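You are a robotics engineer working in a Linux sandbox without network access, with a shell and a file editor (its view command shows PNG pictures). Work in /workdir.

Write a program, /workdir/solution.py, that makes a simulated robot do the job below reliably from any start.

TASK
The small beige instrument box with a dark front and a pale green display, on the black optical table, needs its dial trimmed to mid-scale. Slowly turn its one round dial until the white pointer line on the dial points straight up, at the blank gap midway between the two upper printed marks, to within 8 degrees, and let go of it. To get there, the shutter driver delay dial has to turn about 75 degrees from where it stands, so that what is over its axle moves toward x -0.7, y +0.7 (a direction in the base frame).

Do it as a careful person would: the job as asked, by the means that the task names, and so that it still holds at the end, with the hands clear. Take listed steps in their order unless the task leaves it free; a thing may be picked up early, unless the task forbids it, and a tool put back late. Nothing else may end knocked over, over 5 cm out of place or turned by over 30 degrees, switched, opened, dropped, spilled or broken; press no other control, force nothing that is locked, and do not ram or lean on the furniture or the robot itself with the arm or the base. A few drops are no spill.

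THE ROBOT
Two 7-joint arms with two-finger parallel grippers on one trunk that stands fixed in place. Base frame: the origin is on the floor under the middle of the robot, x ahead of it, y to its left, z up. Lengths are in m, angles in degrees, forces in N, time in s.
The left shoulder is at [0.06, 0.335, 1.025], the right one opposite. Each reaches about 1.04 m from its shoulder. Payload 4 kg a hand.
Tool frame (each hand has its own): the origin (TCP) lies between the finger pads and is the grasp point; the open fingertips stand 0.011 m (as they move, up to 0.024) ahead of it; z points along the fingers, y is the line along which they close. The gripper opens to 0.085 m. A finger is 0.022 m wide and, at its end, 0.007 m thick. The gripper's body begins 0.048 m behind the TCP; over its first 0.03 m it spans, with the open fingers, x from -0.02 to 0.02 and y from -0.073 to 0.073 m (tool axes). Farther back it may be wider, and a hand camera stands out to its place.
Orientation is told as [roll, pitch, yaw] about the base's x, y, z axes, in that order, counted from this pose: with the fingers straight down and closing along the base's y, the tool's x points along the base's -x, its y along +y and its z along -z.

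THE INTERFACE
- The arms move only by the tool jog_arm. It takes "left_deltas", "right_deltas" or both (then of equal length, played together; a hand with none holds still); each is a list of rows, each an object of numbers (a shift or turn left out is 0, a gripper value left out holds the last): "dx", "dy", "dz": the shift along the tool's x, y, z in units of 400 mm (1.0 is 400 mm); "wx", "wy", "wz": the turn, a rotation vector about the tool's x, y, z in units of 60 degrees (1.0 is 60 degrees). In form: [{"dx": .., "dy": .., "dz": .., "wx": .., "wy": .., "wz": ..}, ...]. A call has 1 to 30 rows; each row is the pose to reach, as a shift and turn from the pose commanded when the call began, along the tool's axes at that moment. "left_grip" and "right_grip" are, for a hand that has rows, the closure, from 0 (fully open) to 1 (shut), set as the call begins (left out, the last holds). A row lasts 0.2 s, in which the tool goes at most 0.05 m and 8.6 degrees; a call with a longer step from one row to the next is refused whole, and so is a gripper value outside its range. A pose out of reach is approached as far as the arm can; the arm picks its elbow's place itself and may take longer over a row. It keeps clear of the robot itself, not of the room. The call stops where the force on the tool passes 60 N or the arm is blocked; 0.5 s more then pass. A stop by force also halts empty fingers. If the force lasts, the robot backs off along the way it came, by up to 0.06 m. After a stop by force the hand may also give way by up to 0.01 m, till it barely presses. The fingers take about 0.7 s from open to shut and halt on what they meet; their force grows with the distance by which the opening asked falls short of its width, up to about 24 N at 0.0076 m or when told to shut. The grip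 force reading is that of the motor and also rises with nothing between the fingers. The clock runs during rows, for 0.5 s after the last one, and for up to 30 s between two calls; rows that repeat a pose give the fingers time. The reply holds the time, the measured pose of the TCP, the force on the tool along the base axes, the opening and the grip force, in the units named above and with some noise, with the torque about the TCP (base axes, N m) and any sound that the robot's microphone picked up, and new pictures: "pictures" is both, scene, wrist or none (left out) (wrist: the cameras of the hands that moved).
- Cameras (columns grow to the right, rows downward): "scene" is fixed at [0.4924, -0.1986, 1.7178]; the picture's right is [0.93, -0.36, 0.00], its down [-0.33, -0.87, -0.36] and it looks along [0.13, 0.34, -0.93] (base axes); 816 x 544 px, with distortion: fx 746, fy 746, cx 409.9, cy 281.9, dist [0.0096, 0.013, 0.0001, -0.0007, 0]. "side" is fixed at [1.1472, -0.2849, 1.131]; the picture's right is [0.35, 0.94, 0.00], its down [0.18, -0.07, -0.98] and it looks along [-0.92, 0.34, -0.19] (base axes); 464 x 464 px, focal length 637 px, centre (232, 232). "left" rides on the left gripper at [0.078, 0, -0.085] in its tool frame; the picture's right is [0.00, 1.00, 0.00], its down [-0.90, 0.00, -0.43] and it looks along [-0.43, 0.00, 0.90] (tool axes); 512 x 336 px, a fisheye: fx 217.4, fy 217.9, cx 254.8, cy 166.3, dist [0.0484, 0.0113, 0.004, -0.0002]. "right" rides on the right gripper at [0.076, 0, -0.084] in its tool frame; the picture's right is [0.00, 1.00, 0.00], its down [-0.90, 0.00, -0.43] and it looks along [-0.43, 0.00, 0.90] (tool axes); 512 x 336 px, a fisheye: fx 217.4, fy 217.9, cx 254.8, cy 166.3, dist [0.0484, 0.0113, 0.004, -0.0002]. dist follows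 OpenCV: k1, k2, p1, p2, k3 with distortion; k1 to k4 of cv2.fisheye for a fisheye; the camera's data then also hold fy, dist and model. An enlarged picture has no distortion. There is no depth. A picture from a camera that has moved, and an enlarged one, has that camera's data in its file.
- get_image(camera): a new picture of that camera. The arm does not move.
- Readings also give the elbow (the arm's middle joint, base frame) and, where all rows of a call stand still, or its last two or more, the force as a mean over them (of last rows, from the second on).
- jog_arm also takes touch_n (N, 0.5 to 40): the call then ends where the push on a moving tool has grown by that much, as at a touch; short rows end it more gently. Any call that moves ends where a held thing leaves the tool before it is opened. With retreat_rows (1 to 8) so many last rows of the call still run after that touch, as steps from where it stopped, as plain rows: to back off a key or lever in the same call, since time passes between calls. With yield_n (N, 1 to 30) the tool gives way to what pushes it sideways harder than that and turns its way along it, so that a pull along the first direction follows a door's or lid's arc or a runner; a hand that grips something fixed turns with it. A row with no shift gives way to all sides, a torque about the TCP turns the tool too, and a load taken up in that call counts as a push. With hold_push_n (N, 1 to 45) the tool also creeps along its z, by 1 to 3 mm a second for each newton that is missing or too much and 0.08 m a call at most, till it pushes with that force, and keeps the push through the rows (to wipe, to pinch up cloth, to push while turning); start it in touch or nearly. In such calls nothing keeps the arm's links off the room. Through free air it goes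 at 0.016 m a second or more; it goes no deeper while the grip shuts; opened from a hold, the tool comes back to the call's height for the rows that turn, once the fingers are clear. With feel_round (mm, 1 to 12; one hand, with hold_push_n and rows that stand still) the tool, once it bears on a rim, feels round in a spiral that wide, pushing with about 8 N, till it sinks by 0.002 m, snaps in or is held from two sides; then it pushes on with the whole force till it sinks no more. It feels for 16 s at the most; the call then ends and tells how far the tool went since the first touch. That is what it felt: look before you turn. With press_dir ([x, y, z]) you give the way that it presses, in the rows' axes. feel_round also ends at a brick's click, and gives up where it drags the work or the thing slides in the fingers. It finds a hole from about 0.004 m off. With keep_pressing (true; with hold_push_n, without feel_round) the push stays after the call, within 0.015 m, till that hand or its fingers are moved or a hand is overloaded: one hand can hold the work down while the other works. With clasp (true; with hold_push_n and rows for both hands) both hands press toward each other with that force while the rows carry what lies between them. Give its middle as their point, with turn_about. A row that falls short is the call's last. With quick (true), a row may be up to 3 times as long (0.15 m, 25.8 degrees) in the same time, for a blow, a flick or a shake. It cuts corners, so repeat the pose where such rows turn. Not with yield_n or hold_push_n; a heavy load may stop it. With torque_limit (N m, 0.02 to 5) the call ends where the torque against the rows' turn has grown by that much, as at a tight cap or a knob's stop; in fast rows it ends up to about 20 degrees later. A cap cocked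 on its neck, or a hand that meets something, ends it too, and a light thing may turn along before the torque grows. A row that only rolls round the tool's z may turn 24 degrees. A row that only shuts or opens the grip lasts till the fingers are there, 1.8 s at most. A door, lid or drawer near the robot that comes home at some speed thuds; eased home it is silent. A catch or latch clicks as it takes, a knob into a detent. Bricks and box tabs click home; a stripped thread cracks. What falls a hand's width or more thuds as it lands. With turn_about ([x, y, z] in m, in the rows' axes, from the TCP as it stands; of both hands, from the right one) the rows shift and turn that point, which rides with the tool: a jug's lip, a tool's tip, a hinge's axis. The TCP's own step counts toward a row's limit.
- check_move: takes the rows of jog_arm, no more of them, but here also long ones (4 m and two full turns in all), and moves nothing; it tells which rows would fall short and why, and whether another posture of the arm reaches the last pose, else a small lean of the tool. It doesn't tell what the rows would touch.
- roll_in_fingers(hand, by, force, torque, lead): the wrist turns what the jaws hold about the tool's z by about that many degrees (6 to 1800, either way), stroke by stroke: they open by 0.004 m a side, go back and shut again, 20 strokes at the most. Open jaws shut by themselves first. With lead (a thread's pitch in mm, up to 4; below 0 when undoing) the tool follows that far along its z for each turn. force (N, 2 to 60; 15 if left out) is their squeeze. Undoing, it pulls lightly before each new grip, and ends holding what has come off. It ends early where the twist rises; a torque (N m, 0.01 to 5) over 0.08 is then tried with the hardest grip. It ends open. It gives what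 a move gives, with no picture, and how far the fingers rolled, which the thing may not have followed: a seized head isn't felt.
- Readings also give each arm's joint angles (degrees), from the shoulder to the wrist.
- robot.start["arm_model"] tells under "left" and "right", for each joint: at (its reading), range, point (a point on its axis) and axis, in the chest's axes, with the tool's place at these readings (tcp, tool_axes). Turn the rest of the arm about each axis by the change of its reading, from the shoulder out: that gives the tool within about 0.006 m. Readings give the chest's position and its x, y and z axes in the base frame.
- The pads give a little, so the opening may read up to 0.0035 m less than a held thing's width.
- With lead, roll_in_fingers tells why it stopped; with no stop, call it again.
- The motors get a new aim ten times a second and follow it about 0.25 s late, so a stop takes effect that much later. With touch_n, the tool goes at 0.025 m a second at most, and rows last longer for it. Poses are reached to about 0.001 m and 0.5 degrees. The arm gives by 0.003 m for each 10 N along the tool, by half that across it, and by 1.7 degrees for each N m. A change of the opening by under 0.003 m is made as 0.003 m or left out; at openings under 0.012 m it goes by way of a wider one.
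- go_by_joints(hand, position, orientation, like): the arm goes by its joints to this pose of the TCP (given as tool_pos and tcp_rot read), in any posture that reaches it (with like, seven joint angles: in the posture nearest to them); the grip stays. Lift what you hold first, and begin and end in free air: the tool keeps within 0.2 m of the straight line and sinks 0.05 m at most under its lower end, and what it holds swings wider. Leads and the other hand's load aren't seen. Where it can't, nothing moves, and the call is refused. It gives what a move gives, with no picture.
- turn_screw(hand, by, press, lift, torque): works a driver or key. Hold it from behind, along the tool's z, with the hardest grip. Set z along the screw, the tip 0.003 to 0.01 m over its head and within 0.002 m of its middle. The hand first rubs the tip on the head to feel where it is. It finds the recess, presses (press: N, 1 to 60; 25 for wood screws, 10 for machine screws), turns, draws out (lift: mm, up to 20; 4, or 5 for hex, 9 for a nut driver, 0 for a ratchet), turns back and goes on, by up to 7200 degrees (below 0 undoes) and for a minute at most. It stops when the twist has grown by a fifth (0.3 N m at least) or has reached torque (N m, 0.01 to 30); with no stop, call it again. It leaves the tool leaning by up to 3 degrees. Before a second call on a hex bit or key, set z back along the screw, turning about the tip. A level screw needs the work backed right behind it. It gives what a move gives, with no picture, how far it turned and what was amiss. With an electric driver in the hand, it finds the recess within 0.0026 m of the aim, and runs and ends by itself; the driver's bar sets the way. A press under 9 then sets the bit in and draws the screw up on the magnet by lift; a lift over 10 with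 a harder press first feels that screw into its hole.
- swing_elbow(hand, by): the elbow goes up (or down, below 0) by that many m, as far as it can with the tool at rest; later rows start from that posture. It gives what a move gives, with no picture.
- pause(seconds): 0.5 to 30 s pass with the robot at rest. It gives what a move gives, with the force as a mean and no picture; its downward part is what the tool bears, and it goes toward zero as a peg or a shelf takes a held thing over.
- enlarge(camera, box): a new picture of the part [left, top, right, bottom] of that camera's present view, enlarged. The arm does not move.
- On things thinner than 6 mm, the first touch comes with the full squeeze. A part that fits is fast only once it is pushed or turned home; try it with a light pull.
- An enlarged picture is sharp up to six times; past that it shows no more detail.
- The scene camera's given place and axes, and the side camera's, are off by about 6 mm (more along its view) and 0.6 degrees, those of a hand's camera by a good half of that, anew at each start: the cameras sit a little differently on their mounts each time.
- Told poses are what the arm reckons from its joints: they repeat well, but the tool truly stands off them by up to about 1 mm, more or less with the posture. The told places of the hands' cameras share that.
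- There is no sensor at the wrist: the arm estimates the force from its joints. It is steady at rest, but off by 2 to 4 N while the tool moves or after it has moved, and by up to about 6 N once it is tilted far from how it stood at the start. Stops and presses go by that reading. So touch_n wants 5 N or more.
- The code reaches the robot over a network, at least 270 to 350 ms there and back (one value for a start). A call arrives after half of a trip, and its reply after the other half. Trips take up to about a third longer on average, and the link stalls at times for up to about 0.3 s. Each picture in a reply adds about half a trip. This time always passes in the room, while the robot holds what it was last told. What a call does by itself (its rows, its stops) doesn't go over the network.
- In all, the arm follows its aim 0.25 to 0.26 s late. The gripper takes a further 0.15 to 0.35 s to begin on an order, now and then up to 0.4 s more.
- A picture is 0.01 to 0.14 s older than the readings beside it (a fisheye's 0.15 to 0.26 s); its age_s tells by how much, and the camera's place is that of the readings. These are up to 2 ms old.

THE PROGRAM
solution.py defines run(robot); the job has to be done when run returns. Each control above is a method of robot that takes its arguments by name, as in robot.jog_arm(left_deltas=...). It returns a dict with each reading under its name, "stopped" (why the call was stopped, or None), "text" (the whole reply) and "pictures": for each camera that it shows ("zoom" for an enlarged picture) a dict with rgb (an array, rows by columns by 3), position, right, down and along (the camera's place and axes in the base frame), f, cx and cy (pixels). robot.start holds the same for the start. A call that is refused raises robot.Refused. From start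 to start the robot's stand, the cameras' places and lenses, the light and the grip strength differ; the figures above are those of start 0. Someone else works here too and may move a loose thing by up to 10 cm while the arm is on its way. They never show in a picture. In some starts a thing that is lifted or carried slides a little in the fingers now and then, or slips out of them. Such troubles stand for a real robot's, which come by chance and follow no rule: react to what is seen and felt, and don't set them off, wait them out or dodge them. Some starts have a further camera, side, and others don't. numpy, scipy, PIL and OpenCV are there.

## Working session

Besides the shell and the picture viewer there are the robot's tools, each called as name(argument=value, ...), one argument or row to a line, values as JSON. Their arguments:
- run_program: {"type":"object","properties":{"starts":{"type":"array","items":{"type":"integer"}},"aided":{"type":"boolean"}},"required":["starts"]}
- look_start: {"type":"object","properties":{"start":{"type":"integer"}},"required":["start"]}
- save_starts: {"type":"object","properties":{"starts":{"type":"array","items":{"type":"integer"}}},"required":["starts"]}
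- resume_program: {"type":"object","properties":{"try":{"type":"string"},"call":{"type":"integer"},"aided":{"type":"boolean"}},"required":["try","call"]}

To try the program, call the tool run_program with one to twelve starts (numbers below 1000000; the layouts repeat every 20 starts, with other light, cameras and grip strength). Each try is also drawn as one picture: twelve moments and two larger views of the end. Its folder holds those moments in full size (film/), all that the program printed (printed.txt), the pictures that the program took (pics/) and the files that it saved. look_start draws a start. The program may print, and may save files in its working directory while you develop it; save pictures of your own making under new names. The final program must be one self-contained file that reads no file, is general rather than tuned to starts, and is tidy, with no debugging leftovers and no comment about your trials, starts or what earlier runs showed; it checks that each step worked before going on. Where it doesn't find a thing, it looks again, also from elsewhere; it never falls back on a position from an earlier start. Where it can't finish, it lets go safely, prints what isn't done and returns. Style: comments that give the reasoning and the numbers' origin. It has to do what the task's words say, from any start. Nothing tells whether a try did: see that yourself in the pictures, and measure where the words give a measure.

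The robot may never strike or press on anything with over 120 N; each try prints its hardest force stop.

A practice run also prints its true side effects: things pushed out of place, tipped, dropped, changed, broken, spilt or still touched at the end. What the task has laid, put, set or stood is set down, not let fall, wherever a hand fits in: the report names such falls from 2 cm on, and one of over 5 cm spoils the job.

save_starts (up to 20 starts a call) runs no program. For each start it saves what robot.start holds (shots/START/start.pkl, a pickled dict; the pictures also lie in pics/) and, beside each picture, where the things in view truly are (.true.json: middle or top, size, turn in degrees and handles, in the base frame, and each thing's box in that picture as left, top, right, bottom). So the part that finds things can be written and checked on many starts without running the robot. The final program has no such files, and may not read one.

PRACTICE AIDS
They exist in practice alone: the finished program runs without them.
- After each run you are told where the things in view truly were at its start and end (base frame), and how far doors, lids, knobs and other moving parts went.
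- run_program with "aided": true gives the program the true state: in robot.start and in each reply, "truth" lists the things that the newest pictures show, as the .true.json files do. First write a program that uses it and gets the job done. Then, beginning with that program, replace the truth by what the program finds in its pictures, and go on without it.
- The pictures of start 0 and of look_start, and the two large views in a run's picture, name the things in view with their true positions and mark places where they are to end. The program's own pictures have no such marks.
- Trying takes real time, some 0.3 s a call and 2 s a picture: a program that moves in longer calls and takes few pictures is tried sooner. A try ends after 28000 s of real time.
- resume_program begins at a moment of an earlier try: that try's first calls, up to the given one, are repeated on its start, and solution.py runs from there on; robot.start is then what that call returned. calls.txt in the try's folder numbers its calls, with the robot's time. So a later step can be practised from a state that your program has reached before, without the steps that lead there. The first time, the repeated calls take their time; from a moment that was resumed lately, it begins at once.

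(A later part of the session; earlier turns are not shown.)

run_program(
  starts=[3021,41245,520,88802,7373,650009,1232,90914,27615,311116,4458,999987],
)

```text
start 3021: the program ran to its end; ended at 85 s after 46 calls; force stops 0; side effects: none; picture: runs/010_start3021/film.png
truly, at the start (base frame, m): shutter driver delay dial middle [0.803, -0.01, 0.903], turned to 165.0 degrees (shut 0.0, open 180.0); first gantry mirror tilt knob middle [0.6, 0.478, 1.017], turned to 0.0 degrees (shut -180.0, open 180.0); shutter driver power button middle [0.745, 0.056, 0.899], slid to -0.0 (shut 0.0, open 0.002); first gantry mirror pan knob middle [0.6, 0.512, 0.983], turned to -0.0 degrees (shut -180.0, open 180.0)
truly, at the end (base frame, m): shutter driver delay dial middle [0.802, -0.009, 0.903], turned to 90.6 degrees (shut 0.0, open 180.0); shutter driver power button middle [0.745, 0.057, 0.899], slid to -0.0 (shut 0.0, open 0.002); shutter driver middle [0.862, 0.1, 0.905], turned -45.0 degrees; first gantry mirror tilt knob middle [0.6, 0.478, 1.017], turned to 0.0 degrees (shut -180.0, open 180.0); first gantry mirror pan knob middle [0.6, 0.512, 0.983], turned to -0.0 degrees (shut -180.0, open 180.0); infrared viewer card middle [1.061, -0.212, 0.85], turned 75.0 degrees
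truly, parts that move: shutter driver delay dial turns from 0 (shut) to 180 (open) degrees: 165 at the start, 90.6 to 165 on the way, 90.6 at the end; first gantry mirror tilt knob turns from -180 (shut) to 180 (open) degrees: 0 at the start, 0 to 0 on the way, 0 at the end; shutter driver power button slides from 0 (shut) to 2 (open) mm: -0 at the start, -0 to -0 on the way, -0 at the end; first gantry mirror pan knob turns from -180 (shut) to 180 (open) degrees: -0 at the start, -0 to -0 on the way, -0 at the end
camera offset [2.3 0.2 4.2] mm, views agree to 0.13 mm
pointer turned from +74.2 to +29.3 degrees
pointer turned from +29.3 to +0.5 degrees
done: the pointer is +0.5 degrees from straight up, hand clear

start 41245: the program ran to its end; ended at 86 s after 46 calls; force stops 0; side effects: none; picture: runs/010_start41245/film.png
truly, at the start (base frame, m): shutter driver delay dial middle [0.803, -0.01, 0.903], turned to 165.0 degrees (shut 0.0, open 180.0); shutter driver power button middle [0.745, 0.056, 0.899], slid to -0.0 (shut 0.0, open 0.002); first gantry mirror tilt knob middle [0.6, 0.478, 1.017], turned to 0.0 degrees (shut -180.0, open 180.0); first gantry mirror pan knob middle [0.6, 0.512, 0.983], turned to -0.0 degrees (shut -180.0, open 180.0)
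truly, at the end (base frame, m): shutter driver delay dial middle [0.803, -0.01, 0.903], turned to 90.7 degrees (shut 0.0, open 180.0); shutter driver power button middle [0.745, 0.056, 0.899], slid to -0.0 (shut 0.0, open 0.002); shutter driver middle [0.863, 0.099, 0.905], turned -45.0 degrees; first gantry mirror tilt knob middle [0.6, 0.478, 1.017], turned to 0.0 degrees (shut -180.0, open 180.0); infrared viewer card middle [1.061, -0.212, 0.85], turned 75.0 degrees; first gantry mirror pan knob middle [0.6, 0.512, 0.983], turned to -0.0 degrees (shut -180.0, open 180.0)
truly, parts that move: shutter driver delay dial turns from 0 (shut) to 180 (open) degrees: 165 at the start, 90.7 to 165 on the way, 90.7 at the end; shutter driver power button slides from 0 (shut) to 2 (open) mm: -0 at the start, -0 to -0 on the way, -0 at the end; first gantry mirror tilt knob turns from -180 (shut) to 180 (open) degrees: 0 at the start, 0 to 0 on the way, 0 at the end; first gantry mirror pan knob turns from -180 (shut) to 180 (open) degrees: -0 at the start, -0 to -0 on the way, -0 at the end
camera offset [ 1.4  2.7 10.2] mm, views agree to 0.18 mm
pointer turned from +74.0 to +29.2 degrees
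pointer turned from +29.2 to +0.5 degrees
done: the pointer is +0.5 degrees from straight up, hand clear

start 520: the program ran to its end; ended at 88 s after 46 calls; force stops 0; side effects: none; picture: runs/010_start520/film.png
truly, at the start (base frame, m): shutter driver delay dial middle [0.732, -0.01, 0.903], turned to 165.0 degrees (shut 0.0, open 180.0); first gantry mirror tilt knob middle [0.529, 0.478, 1.017], turned to 0.0 degrees (shut -180.0, open 180.0); shutter driver power button middle [0.674, 0.056, 0.899], slid to -0.0 (shut 0.0, open 0.002); first gantry mirror pan knob middle [0.529, 0.512, 0.983], turned to -0.0 degrees (shut -180.0, open 180.0); shutter driver middle [0.792, 0.099, 0.905], turned -45.0 degrees
truly, at the end (base frame, m): shutter driver delay dial middle [0.731, -0.009, 0.903], turned to 89.5 degrees (shut 0.0, open 180.0); shutter driver power button middle [0.674, 0.057, 0.899], slid to -0.0 (shut 0.0, open 0.002); first gantry mirror tilt knob middle [0.529, 0.478, 1.017], turned to 0.0 degrees (shut -180.0, open 180.0); shutter driver middle [0.792, 0.099, 0.905], turned -45.0 degrees; first gantry mirror pan knob middle [0.529, 0.512, 0.983], turned to -0.0 degrees (shut -180.0, open 180.0); infrared viewer card middle [0.99, -0.212, 0.85], turned 75.0 degrees
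truly, parts that move: shutter driver delay dial turns from 0 (shut) to 180 (open) degrees: 165 at the start, 89.5 to 165 on the way, 89.5 at the end; first gantry mirror tilt knob turns from -180 (shut) to 180 (open) degrees: 0 at the start, 0 to 0 on the way, 0 at the end; shutter driver power button slides from 0 (shut) to 2 (open) mm: -0 at the start, -0 to -0 on the way, -0 at the end; first gantry mirror pan knob turns from -180 (shut) to 180 (open) degrees: -0 at the start, -0 to -0 on the way, -0 at the end
camera offset [-0.2 -5.   3.1] mm, views agree to 0.08 mm
pointer turned from +74.0 to +30.1 degrees
pointer turned from +30.1 to -0.7 degrees
done: the pointer is -0.7 degrees from straight up, hand clear

start 88802: the program ran to its end; ended at 82 s after 46 calls; force stops 0; side effects: none; picture: runs/010_start88802/film.png
truly, at the start (base frame, m): shutter driver delay dial middle [0.803, 0.06, 0.903], turned to 165.0 degrees (shut 0.0, open 180.0); shutter driver power button middle [0.745, 0.127, 0.899], slid to -0.0 (shut 0.0, open 0.002); first gantry mirror tilt knob middle [0.6, 0.549, 1.017], turned to 0.0 degrees (shut -180.0, open 180.0)
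truly, at the end (base frame, m): shutter driver delay dial middle [0.803, 0.06, 0.903], turned to 90.6 degrees (shut 0.0, open 180.0); shutter driver power button middle [0.745, 0.127, 0.899], slid to -0.0 (shut 0.0, open 0.002); shutter driver middle [0.863, 0.169, 0.905], turned -45.0 degrees; infrared viewer card middle [1.061, -0.142, 0.85], turned 75.0 degrees; first gantry mirror tilt knob middle [0.6, 0.549, 1.017], turned to 0.0 degrees (shut -180.0, open 180.0)
truly, parts that move: shutter driver delay dial turns from 0 (shut) to 180 (open) degrees: 165 at the start, 90.6 to 165 on the way, 90.6 at the end; shutter driver power button slides from 0 (shut) to 2 (open) mm: -0 at the start, -0 to -0 on the way, -0 at the end; first gantry mirror tilt knob turns from -180 (shut) to 180 (open) degrees: 0 at the start, 0 to 0 on the way, 0 at the end
camera offset [1.9 3.6 8.6] mm, views agree to 0.23 mm
pointer turned from +74.5 to +29.2 degrees
pointer turned from +29.2 to +0.6 degrees
done: the pointer is +0.6 degrees from straight up, hand clear

start 7373: the program ran to its end; ended at 86 s after 48 calls; force stops 0; side effects: none; picture: runs/010_start7373/film.png
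truly, at the start (base frame, m): shutter driver delay dial middle [0.803, -0.01, 0.903], turned to 165.0 degrees (shut 0.0, open 180.0); first gantry mirror tilt knob middle [0.6, 0.478, 1.017], turned to 0.0 degrees (shut -180.0, open 180.0); first gantry mirror pan knob middle [0.6, 0.512, 0.983], turned to -0.0 degrees (shut -180.0, open 180.0); shutter driver power button middle [0.745, 0.056, 0.899], slid to -0.0 (shut 0.0, open 0.002)
truly, at the end (base frame, m): shutter driver delay dial middle [0.803, -0.011, 0.903], turned to 89.9 degrees (shut 0.0, open 180.0); shutter driver power button middle [0.745, 0.056, 0.899], slid to -0.0 (shut 0.0, open 0.002); shutter driver middle [0.863, 0.099, 0.905], turned -45.0 degrees; first gantry mirror tilt knob middle [0.6, 0.478, 1.017], turned to 0.0 degrees (shut -180.0, open 180.0); first gantry mirror pan knob middle [0.6, 0.512, 0.983], turned to -0.0 degrees (shut -180.0, open 180.0); infrared viewer card middle [1.061, -0.212, 0.85], turned 75.0 degrees
truly, parts that move: shutter driver delay dial turns from 0 (shut) to 180 (open) degrees: 165 at the start, 89.9 to 165 on the way, 89.9 at the end; first gantry mirror tilt knob turns from -180 (shut) to 180 (open) degrees: 0 at the start, 0 to 0 on the way, 0 at the end; first gantry mirror pan knob turns from -180 (shut) to 180 (open) degrees: -0 at the start, -0 to -0 on the way, -0 at the end; shutter driver power button slides from 0 (shut) to 2 (open) mm: -0 at the start, -0 to -0 on the way, -0 at the end
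camera offset [-3.5  0.2  9.6] mm, views agree to 0.17 mm
pointer turned from +73.3 to +28.9 degrees
pointer turned from +28.9 to -0.3 degrees
done: the pointer is -0.3 degrees from straight up, hand clear

start 650009: the program ran to its end; ended at 85 s after 48 calls; force stops 0; side effects: none; picture: runs/010_start650009/film.png
truly, at the start (base frame, m): shutter driver delay dial middle [0.803, -0.01, 0.903], turned to 165.0 degrees (shut 0.0, open 180.0); shutter driver power button middle [0.745, 0.056, 0.899], slid to -0.0 (shut 0.0, open 0.002); first gantry mirror tilt knob middle [0.6, 0.478, 1.017], turned to 0.0 degrees (shut -180.0, open 180.0); first gantry mirror pan knob middle [0.6, 0.512, 0.983], turned to -0.0 degrees (shut -180.0, open 180.0); shutter driver middle [0.863, 0.099, 0.905], turned -45.0 degrees
truly, at the end (base frame, m): shutter driver delay dial middle [0.802, -0.01, 0.903], turned to 89.8 degrees (shut 0.0, open 180.0); shutter driver power button middle [0.745, 0.057, 0.899], slid to -0.0 (shut 0.0, open 0.002); shutter driver middle [0.863, 0.099, 0.905], turned -45.0 degrees; first gantry mirror tilt knob middle [0.6, 0.478, 1.017], turned to 0.0 degrees (shut -180.0, open 180.0); infrared viewer card middle [1.061, -0.212, 0.85], turned 75.0 degrees; first gantry mirror pan knob middle [0.6, 0.512, 0.983], turned to -0.0 degrees (shut -180.0, open 180.0)
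truly, parts that move: shutter driver delay dial turns from 0 (shut) to 180 (open) degrees: 165 at the start, 89.8 to 165 on the way, 89.8 at the end; shutter driver power button slides from 0 (shut) to 2 (open) mm: -0 at the start, -0 to -0 on the way, -0 at the end; first gantry mirror tilt knob turns from -180 (shut) to 180 (open) degrees: 0 at the start, 0 to 0 on the way, 0 at the end; first gantry mirror pan knob turns from -180 (shut) to 180 (open) degrees: -0 at the start, -0 to -0 on the way, -0 at the end
camera offset [-0.1  2.7 -3.1] mm, views agree to 0.08 mm
pointer turned from +74.7 to +29.5 degrees
pointer turned from +29.5 to +0.5 degrees
done: the pointer is +0.5 degrees from straight up, hand clear

start 1232: the program ran to its end; ended at 84 s after 46 calls; force stops 0; side effects: none; picture: runs/010_start1232/film.png
truly, at the start (base frame, m): shutter driver delay dial middle [0.732, -0.01, 0.903], turned to 165.0 degrees (shut 0.0, open 180.0); first gantry mirror tilt knob middle [0.529, 0.478, 1.017], turned to 0.0 degrees (shut -180.0, open 180.0); shutter driver power button middle [0.674, 0.056, 0.899], slid to -0.0 (shut 0.0, open 0.002); first gantry mirror pan knob middle [0.529, 0.512, 0.983], turned to -0.0 degrees (shut -180.0, open 180.0); shutter driver middle [0.792, 0.099, 0.905], turned -45.0 degrees
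truly, at the end (base frame, m): shutter driver delay dial middle [0.732, -0.01, 0.903], turned to 90.6 degrees (shut 0.0, open 180.0); shutter driver power button middle [0.674, 0.057, 0.899], slid to -0.0 (shut 0.0, open 0.002); shutter driver middle [0.792, 0.099, 0.905], turned -45.0 degrees; first gantry mirror tilt knob middle [0.529, 0.478, 1.017], turned to 0.0 degrees (shut -180.0, open 180.0); first gantry mirror pan knob middle [0.529, 0.512, 0.983], turned to -0.0 degrees (shut -180.0, open 180.0); infrared viewer card middle [0.99, -0.212, 0.85], turned 75.0 degrees
truly, parts that move: shutter driver delay dial turns from 0 (shut) to 180 (open) degrees: 165 at the start, 90.6 to 165 on the way, 90.6 at the end; first gantry mirror tilt knob turns from -180 (shut) to 180 (open) degrees: 0 at the start, 0 to 0 on the way, 0 at the end; shutter driver power button slides from 0 (shut) to 2 (open) mm: -0 at the start, -0 to -0 on the way, -0 at the end; first gantry mirror pan knob turns from -180 (shut) to 180 (open) degrees: -0 at the start, -0 to -0 on the way, -0 at the end
camera offset [-2.4 -1.8  2.6] mm, views agree to 0.14 mm
pointer turned from +74.3 to +29.0 degrees
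pointer turned from +29.0 to +0.3 degrees
done: the pointer is +0.3 degrees from straight up, hand clear

start 90914: the program ran to its end; ended at 89 s after 48 calls; force stops 0; side effects: none; picture: runs/010_start90914/film.png
truly, at the start (base frame, m): shutter driver delay dial middle [0.803, 0.06, 0.903], turned to 165.0 degrees (shut 0.0, open 180.0); shutter driver power button middle [0.745, 0.127, 0.899], slid to -0.0 (shut 0.0, open 0.002); first gantry mirror tilt knob middle [0.6, 0.549, 1.017], turned to 0.0 degrees (shut -180.0, open 180.0); first gantry mirror pan knob middle [0.6, 0.583, 0.983], turned to -0.0 degrees (shut -180.0, open 180.0)
truly, at the end (base frame, m): shutter driver delay dial middle [0.802, 0.061, 0.903], turned to 89.9 degrees (shut 0.0, open 180.0); shutter driver power button middle [0.744, 0.128, 0.899], slid to -0.0 (shut 0.0, open 0.002); shutter driver middle [0.862, 0.17, 0.905], turned -45.0 degrees; first gantry mirror tilt knob middle [0.6, 0.549, 1.017], turned to 0.0 degrees (shut -180.0, open 180.0); infrared viewer card middle [1.061, -0.142, 0.85], turned 75.0 degrees; first gantry mirror pan knob middle [0.6, 0.583, 0.983], turned to -0.0 degrees (shut -180.0, open 180.0)
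truly, parts that move: shutter driver delay dial turns from 0 (shut) to 180 (open) degrees: 165 at the start, 89.9 to 165 on the way, 89.9 at the end; shutter driver power button slides from 0 (shut) to 2 (open) mm: -0 at the start, -0 to -0 on the way, -0 at the end; first gantry mirror tilt knob turns from -180 (shut) to 180 (open) degrees: 0 at the start, 0 to 0 on the way, 0 at the end; first gantry mirror pan knob turns from -180 (shut) to 180 (open) degrees: -0 at the start, -0 to -0 on the way, -0 at the end
camera offset [ 0.7 -0.9  2.2] mm, views agree to 0.19 mm
pointer turned from +73.7 to +29.8 degrees
pointer turned from +29.8 to -0.5 degrees
done: the pointer is -0.5 degrees from straight up, hand clear

start 27615: the program ran to its end; ended at 84 s after 46 calls; force stops 0; side effects: none; picture: runs/010_start27615/film.png
truly, at the start (base frame, m): shutter driver delay dial middle [0.768, 0.025, 0.903], turned to 165.0 degrees (shut 0.0, open 180.0); first gantry mirror tilt knob middle [0.565, 0.513, 1.017], turned to 0.0 degrees (shut -180.0, open 180.0); first gantry mirror pan knob middle [0.565, 0.547, 0.983], turned to -0.0 degrees (shut -180.0, open 180.0); shutter driver power button middle [0.71, 0.092, 0.899], slid to -0.0 (shut 0.0, open 0.002)
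truly, at the end (base frame, m): shutter driver delay dial middle [0.767, 0.025, 0.903], turned to 90.4 degrees (shut 0.0, open 180.0); shutter driver power button middle [0.71, 0.092, 0.899], slid to -0.0 (shut 0.0, open 0.002); shutter driver middle [0.827, 0.134, 0.905], turned -45.0 degrees; first gantry mirror tilt knob middle [0.565, 0.513, 1.017], turned to 0.0 degrees (shut -180.0, open 180.0); first gantry mirror pan knob middle [0.565, 0.547, 0.983], turned to -0.0 degrees (shut -180.0, open 180.0); infrared viewer card middle [1.025, -0.177, 0.85], turned 75.0 degrees
truly, parts that move: shutter driver delay dial turns from 0 (shut) to 180 (open) degrees: 165 at the start, 90.3 to 165 on the way, 90.4 at the end; first gantry mirror tilt knob turns from -180 (shut) to 180 (open) degrees: 0 at the start, 0 to 0 on the way, 0 at the end; first gantry mirror pan knob turns from -180 (shut) to 180 (open) degrees: -0 at the start, -0 to -0 on the way, -0 at the end; shutter driver power button slides from 0 (shut) to 2 (open) mm: -0 at the start, -0 to -0 on the way, -0 at the end
camera offset [0.9 2.  2.1] mm, views agree to 0.09 mm
pointer turned from +73.7 to +37.0 degrees
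pointer turned from +37.0 to +0.5 degrees
done: the pointer is +0.5 degrees from straight up, hand clear

start 311116: the program ran to its end; ended at 86 s after 46 calls; force stops 0; side effects: none; picture: runs/010_start311116/film.png
truly, at the start (base frame, m): shutter driver delay dial middle [0.803, 0.06, 0.903], turned to 165.0 degrees (shut 0.0, open 180.0); first gantry mirror tilt knob middle [0.6, 0.549, 1.017], turned to 0.0 degrees (shut -180.0, open 180.0); first gantry mirror pan knob middle [0.6, 0.583, 0.983], turned to -0.0 degrees (shut -180.0, open 180.0); shutter driver power button middle [0.745, 0.127, 0.899], slid to -0.0 (shut 0.0, open 0.002)
truly, at the end (base frame, m): shutter driver delay dial middle [0.803, 0.06, 0.903], turned to 89.7 degrees (shut 0.0, open 180.0); shutter driver power button middle [0.745, 0.127, 0.899], slid to -0.0 (shut 0.0, open 0.002); shutter driver middle [0.863, 0.169, 0.905], turned -45.0 degrees; first gantry mirror tilt knob middle [0.6, 0.549, 1.017], turned to 0.0 degrees (shut -180.0, open 180.0); infrared viewer card middle [1.061, -0.142, 0.85], turned 75.0 degrees; first gantry mirror pan knob middle [0.6, 0.583, 0.983], turned to -0.0 degrees (shut -180.0, open 180.0)
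truly, parts that move: shutter driver delay dial turns from 0 (shut) to 180 (open) degrees: 165 at the start, 89.7 to 165 on the way, 89.7 at the end; first gantry mirror tilt knob turns from -180 (shut) to 180 (open) degrees: 0 at the start, 0 to 0 on the way, 0 at the end; first gantry mirror pan knob turns from -180 (shut) to 180 (open) degrees: -0 at the start, -0 to -0 on the way, -0 at the end; shutter driver power button slides from 0 (shut) to 2 (open) mm: -0 at the start, -0 to -0 on the way, -0 at the end
camera offset [-0.1 -1.7 -1.8] mm, views agree to 0.21 mm
pointer turned from +74.2 to +29.9 degrees
pointer turned from +29.9 to -0.5 degrees
done: the pointer is -0.5 degrees from straight up, hand clear

start 4458: the program ran to its end; ended at 84 s after 46 calls; force stops 0; side effects: none; picture: runs/010_start4458/film.png
truly, at the start (base frame, m): shutter driver delay dial middle [0.768, 0.025, 0.903], turned to 165.0 degrees (shut 0.0, open 180.0); first gantry mirror tilt knob middle [0.565, 0.513, 1.017], turned to 0.0 degrees (shut -180.0, open 180.0); shutter driver power button middle [0.71, 0.092, 0.899], slid to -0.0 (shut 0.0, open 0.002); first gantry mirror pan knob middle [0.565, 0.547, 0.983], turned to -0.0 degrees (shut -180.0, open 180.0)
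truly, at the end (base frame, m): shutter driver delay dial middle [0.767, 0.025, 0.903], turned to 90.5 degrees (shut 0.0, open 180.0); shutter driver power button middle [0.709, 0.092, 0.899], slid to -0.0 (shut 0.0, open 0.002); shutter driver middle [0.827, 0.135, 0.905], turned -45.0 degrees; first gantry mirror tilt knob middle [0.565, 0.513, 1.017], turned to 0.0 degrees (shut -180.0, open 180.0); first gantry mirror pan knob middle [0.565, 0.547, 0.983], turned to -0.0 degrees (shut -180.0, open 180.0); infrared viewer card middle [1.025, -0.177, 0.85], turned 75.0 degrees
truly, parts that move: shutter driver delay dial turns from 0 (shut) to 180 (open) degrees: 165 at the start, 90.5 to 165 on the way, 90.5 at the end; first gantry mirror tilt knob turns from -180 (shut) to 180 (open) degrees: 0 at the start, 0 to 0 on the way, 0 at the end; shutter driver power button slides from 0 (shut) to 2 (open) mm: -0 at the start, -0 to -0 on the way, -0 at the end; first gantry mirror pan knob turns from -180 (shut) to 180 (open) degrees: -0 at the start, -0 to -0 on the way, -0 at the end
camera offset [ 0.4 -2.5  0.7] mm, views agree to 0.09 mm
pointer turned from +74.2 to +29.5 degrees
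pointer turned from +29.5 to +0.3 degrees
done: the pointer is +0.3 degrees from straight up, hand clear

start 999987: the program ran to its end; ended at 86 s after 46 calls; force stops 0; side effects: none; picture: runs/010_start999987/film.png
truly, at the start (base frame, m): shutter driver delay dial middle [0.768, 0.025, 0.903], turned to 165.0 degrees (shut 0.0, open 180.0); first gantry mirror tilt knob middle [0.565, 0.513, 1.017], turned to 0.0 degrees (shut -180.0, open 180.0); shutter driver power button middle [0.71, 0.092, 0.899], slid to -0.0 (shut 0.0, open 0.002); first gantry mirror pan knob middle [0.565, 0.547, 0.983], turned to -0.0 degrees (shut -180.0, open 180.0); shutter driver middle [0.827, 0.134, 0.905], turned -45.0 degrees
truly, at the end (base frame, m): shutter driver delay dial middle [0.768, 0.025, 0.903], turned to 90.0 degrees (shut 0.0, open 180.0); shutter driver power button middle [0.71, 0.091, 0.899], slid to -0.0 (shut 0.0, open 0.002); shutter driver middle [0.827, 0.134, 0.905], turned -45.0 degrees; first gantry mirror tilt knob middle [0.565, 0.513, 1.017], turned to 0.0 degrees (shut -180.0, open 180.0); first gantry mirror pan knob middle [0.565, 0.547, 0.983], turned to -0.0 degrees (shut -180.0, open 180.0); infrared viewer card middle [1.025, -0.177, 0.85], turned 75.0 degrees
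truly, parts that move: shutter driver delay dial turns from 0 (shut) to 180 (open) degrees: 165 at the start, 90 to 165 on the way, 90 at the end; first gantry mirror tilt knob turns from -180 (shut) to 180 (open) degrees: 0 at the start, 0 to 0 on the way, 0 at the end; shutter driver power button slides from 0 (shut) to 2 (open) mm: -0 at the start, -0 to -0 on the way, -0 at the end; first gantry mirror pan knob turns from -180 (shut) to 180 (open) degrees: -0 at the start, -0 to -0 on the way, -0 at the end
camera offset [ 1.4 -0.6  4.4] mm, views agree to 0.10 mm
pointer turned from +73.7 to +37.1 degrees
pointer turned from +37.1 to -0.1 degrees
done: the pointer is -0.1 degrees from straight up, hand clear
```

```bash
cd /workdir; cmp solution.py runs/010_start3021/solution.py && echo "same file as last run"; grep -n -i -E "DBG|truth|pickle|open\(" solution.py; grep -l -i -E "trouble|NOT DONE|early" runs/010_*/printed.txt; tail -qn1 runs/010_*/printed.txt
```

```text
same file as last run
done: the pointer is +0.3 degrees from straight up, hand clear
done: the pointer is +0.5 degrees from straight up, hand clear
done: the pointer is +0.5 degrees from straight up, hand clear
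done: the pointer is -0.5 degrees from straight up, hand clear
done: the pointer is +0.5 degrees from straight up, hand clear
done: the pointer is +0.3 degrees from straight up, hand clear
done: the pointer is -0.7 degrees from straight up, hand clear
done: the pointer is +0.5 degrees from straight up, hand clear
done: the pointer is -0.3 degrees from straight up, hand clear
done: the pointer is +0.6 degrees from straight up, hand clear
done: the pointer is -0.5 degrees from straight up, hand clear
done: the pointer is -0.1 degrees from straight up, hand clear
```

```bash
cd /workdir && cmp solution.py final.py && echo identical && python3 -c "import ast;ast.parse(open('solution.py').read());print('parses')" && ls runs | tail -15
```

```text
identical
parses
009_start6006
009_start777705
009_start91227
010_start1232
010_start27615
010_start3021
010_start311116
010_start41245
010_start4458
010_start520
010_start650009
010_start7373
010_start88802
010_start90914
010_start999987
```

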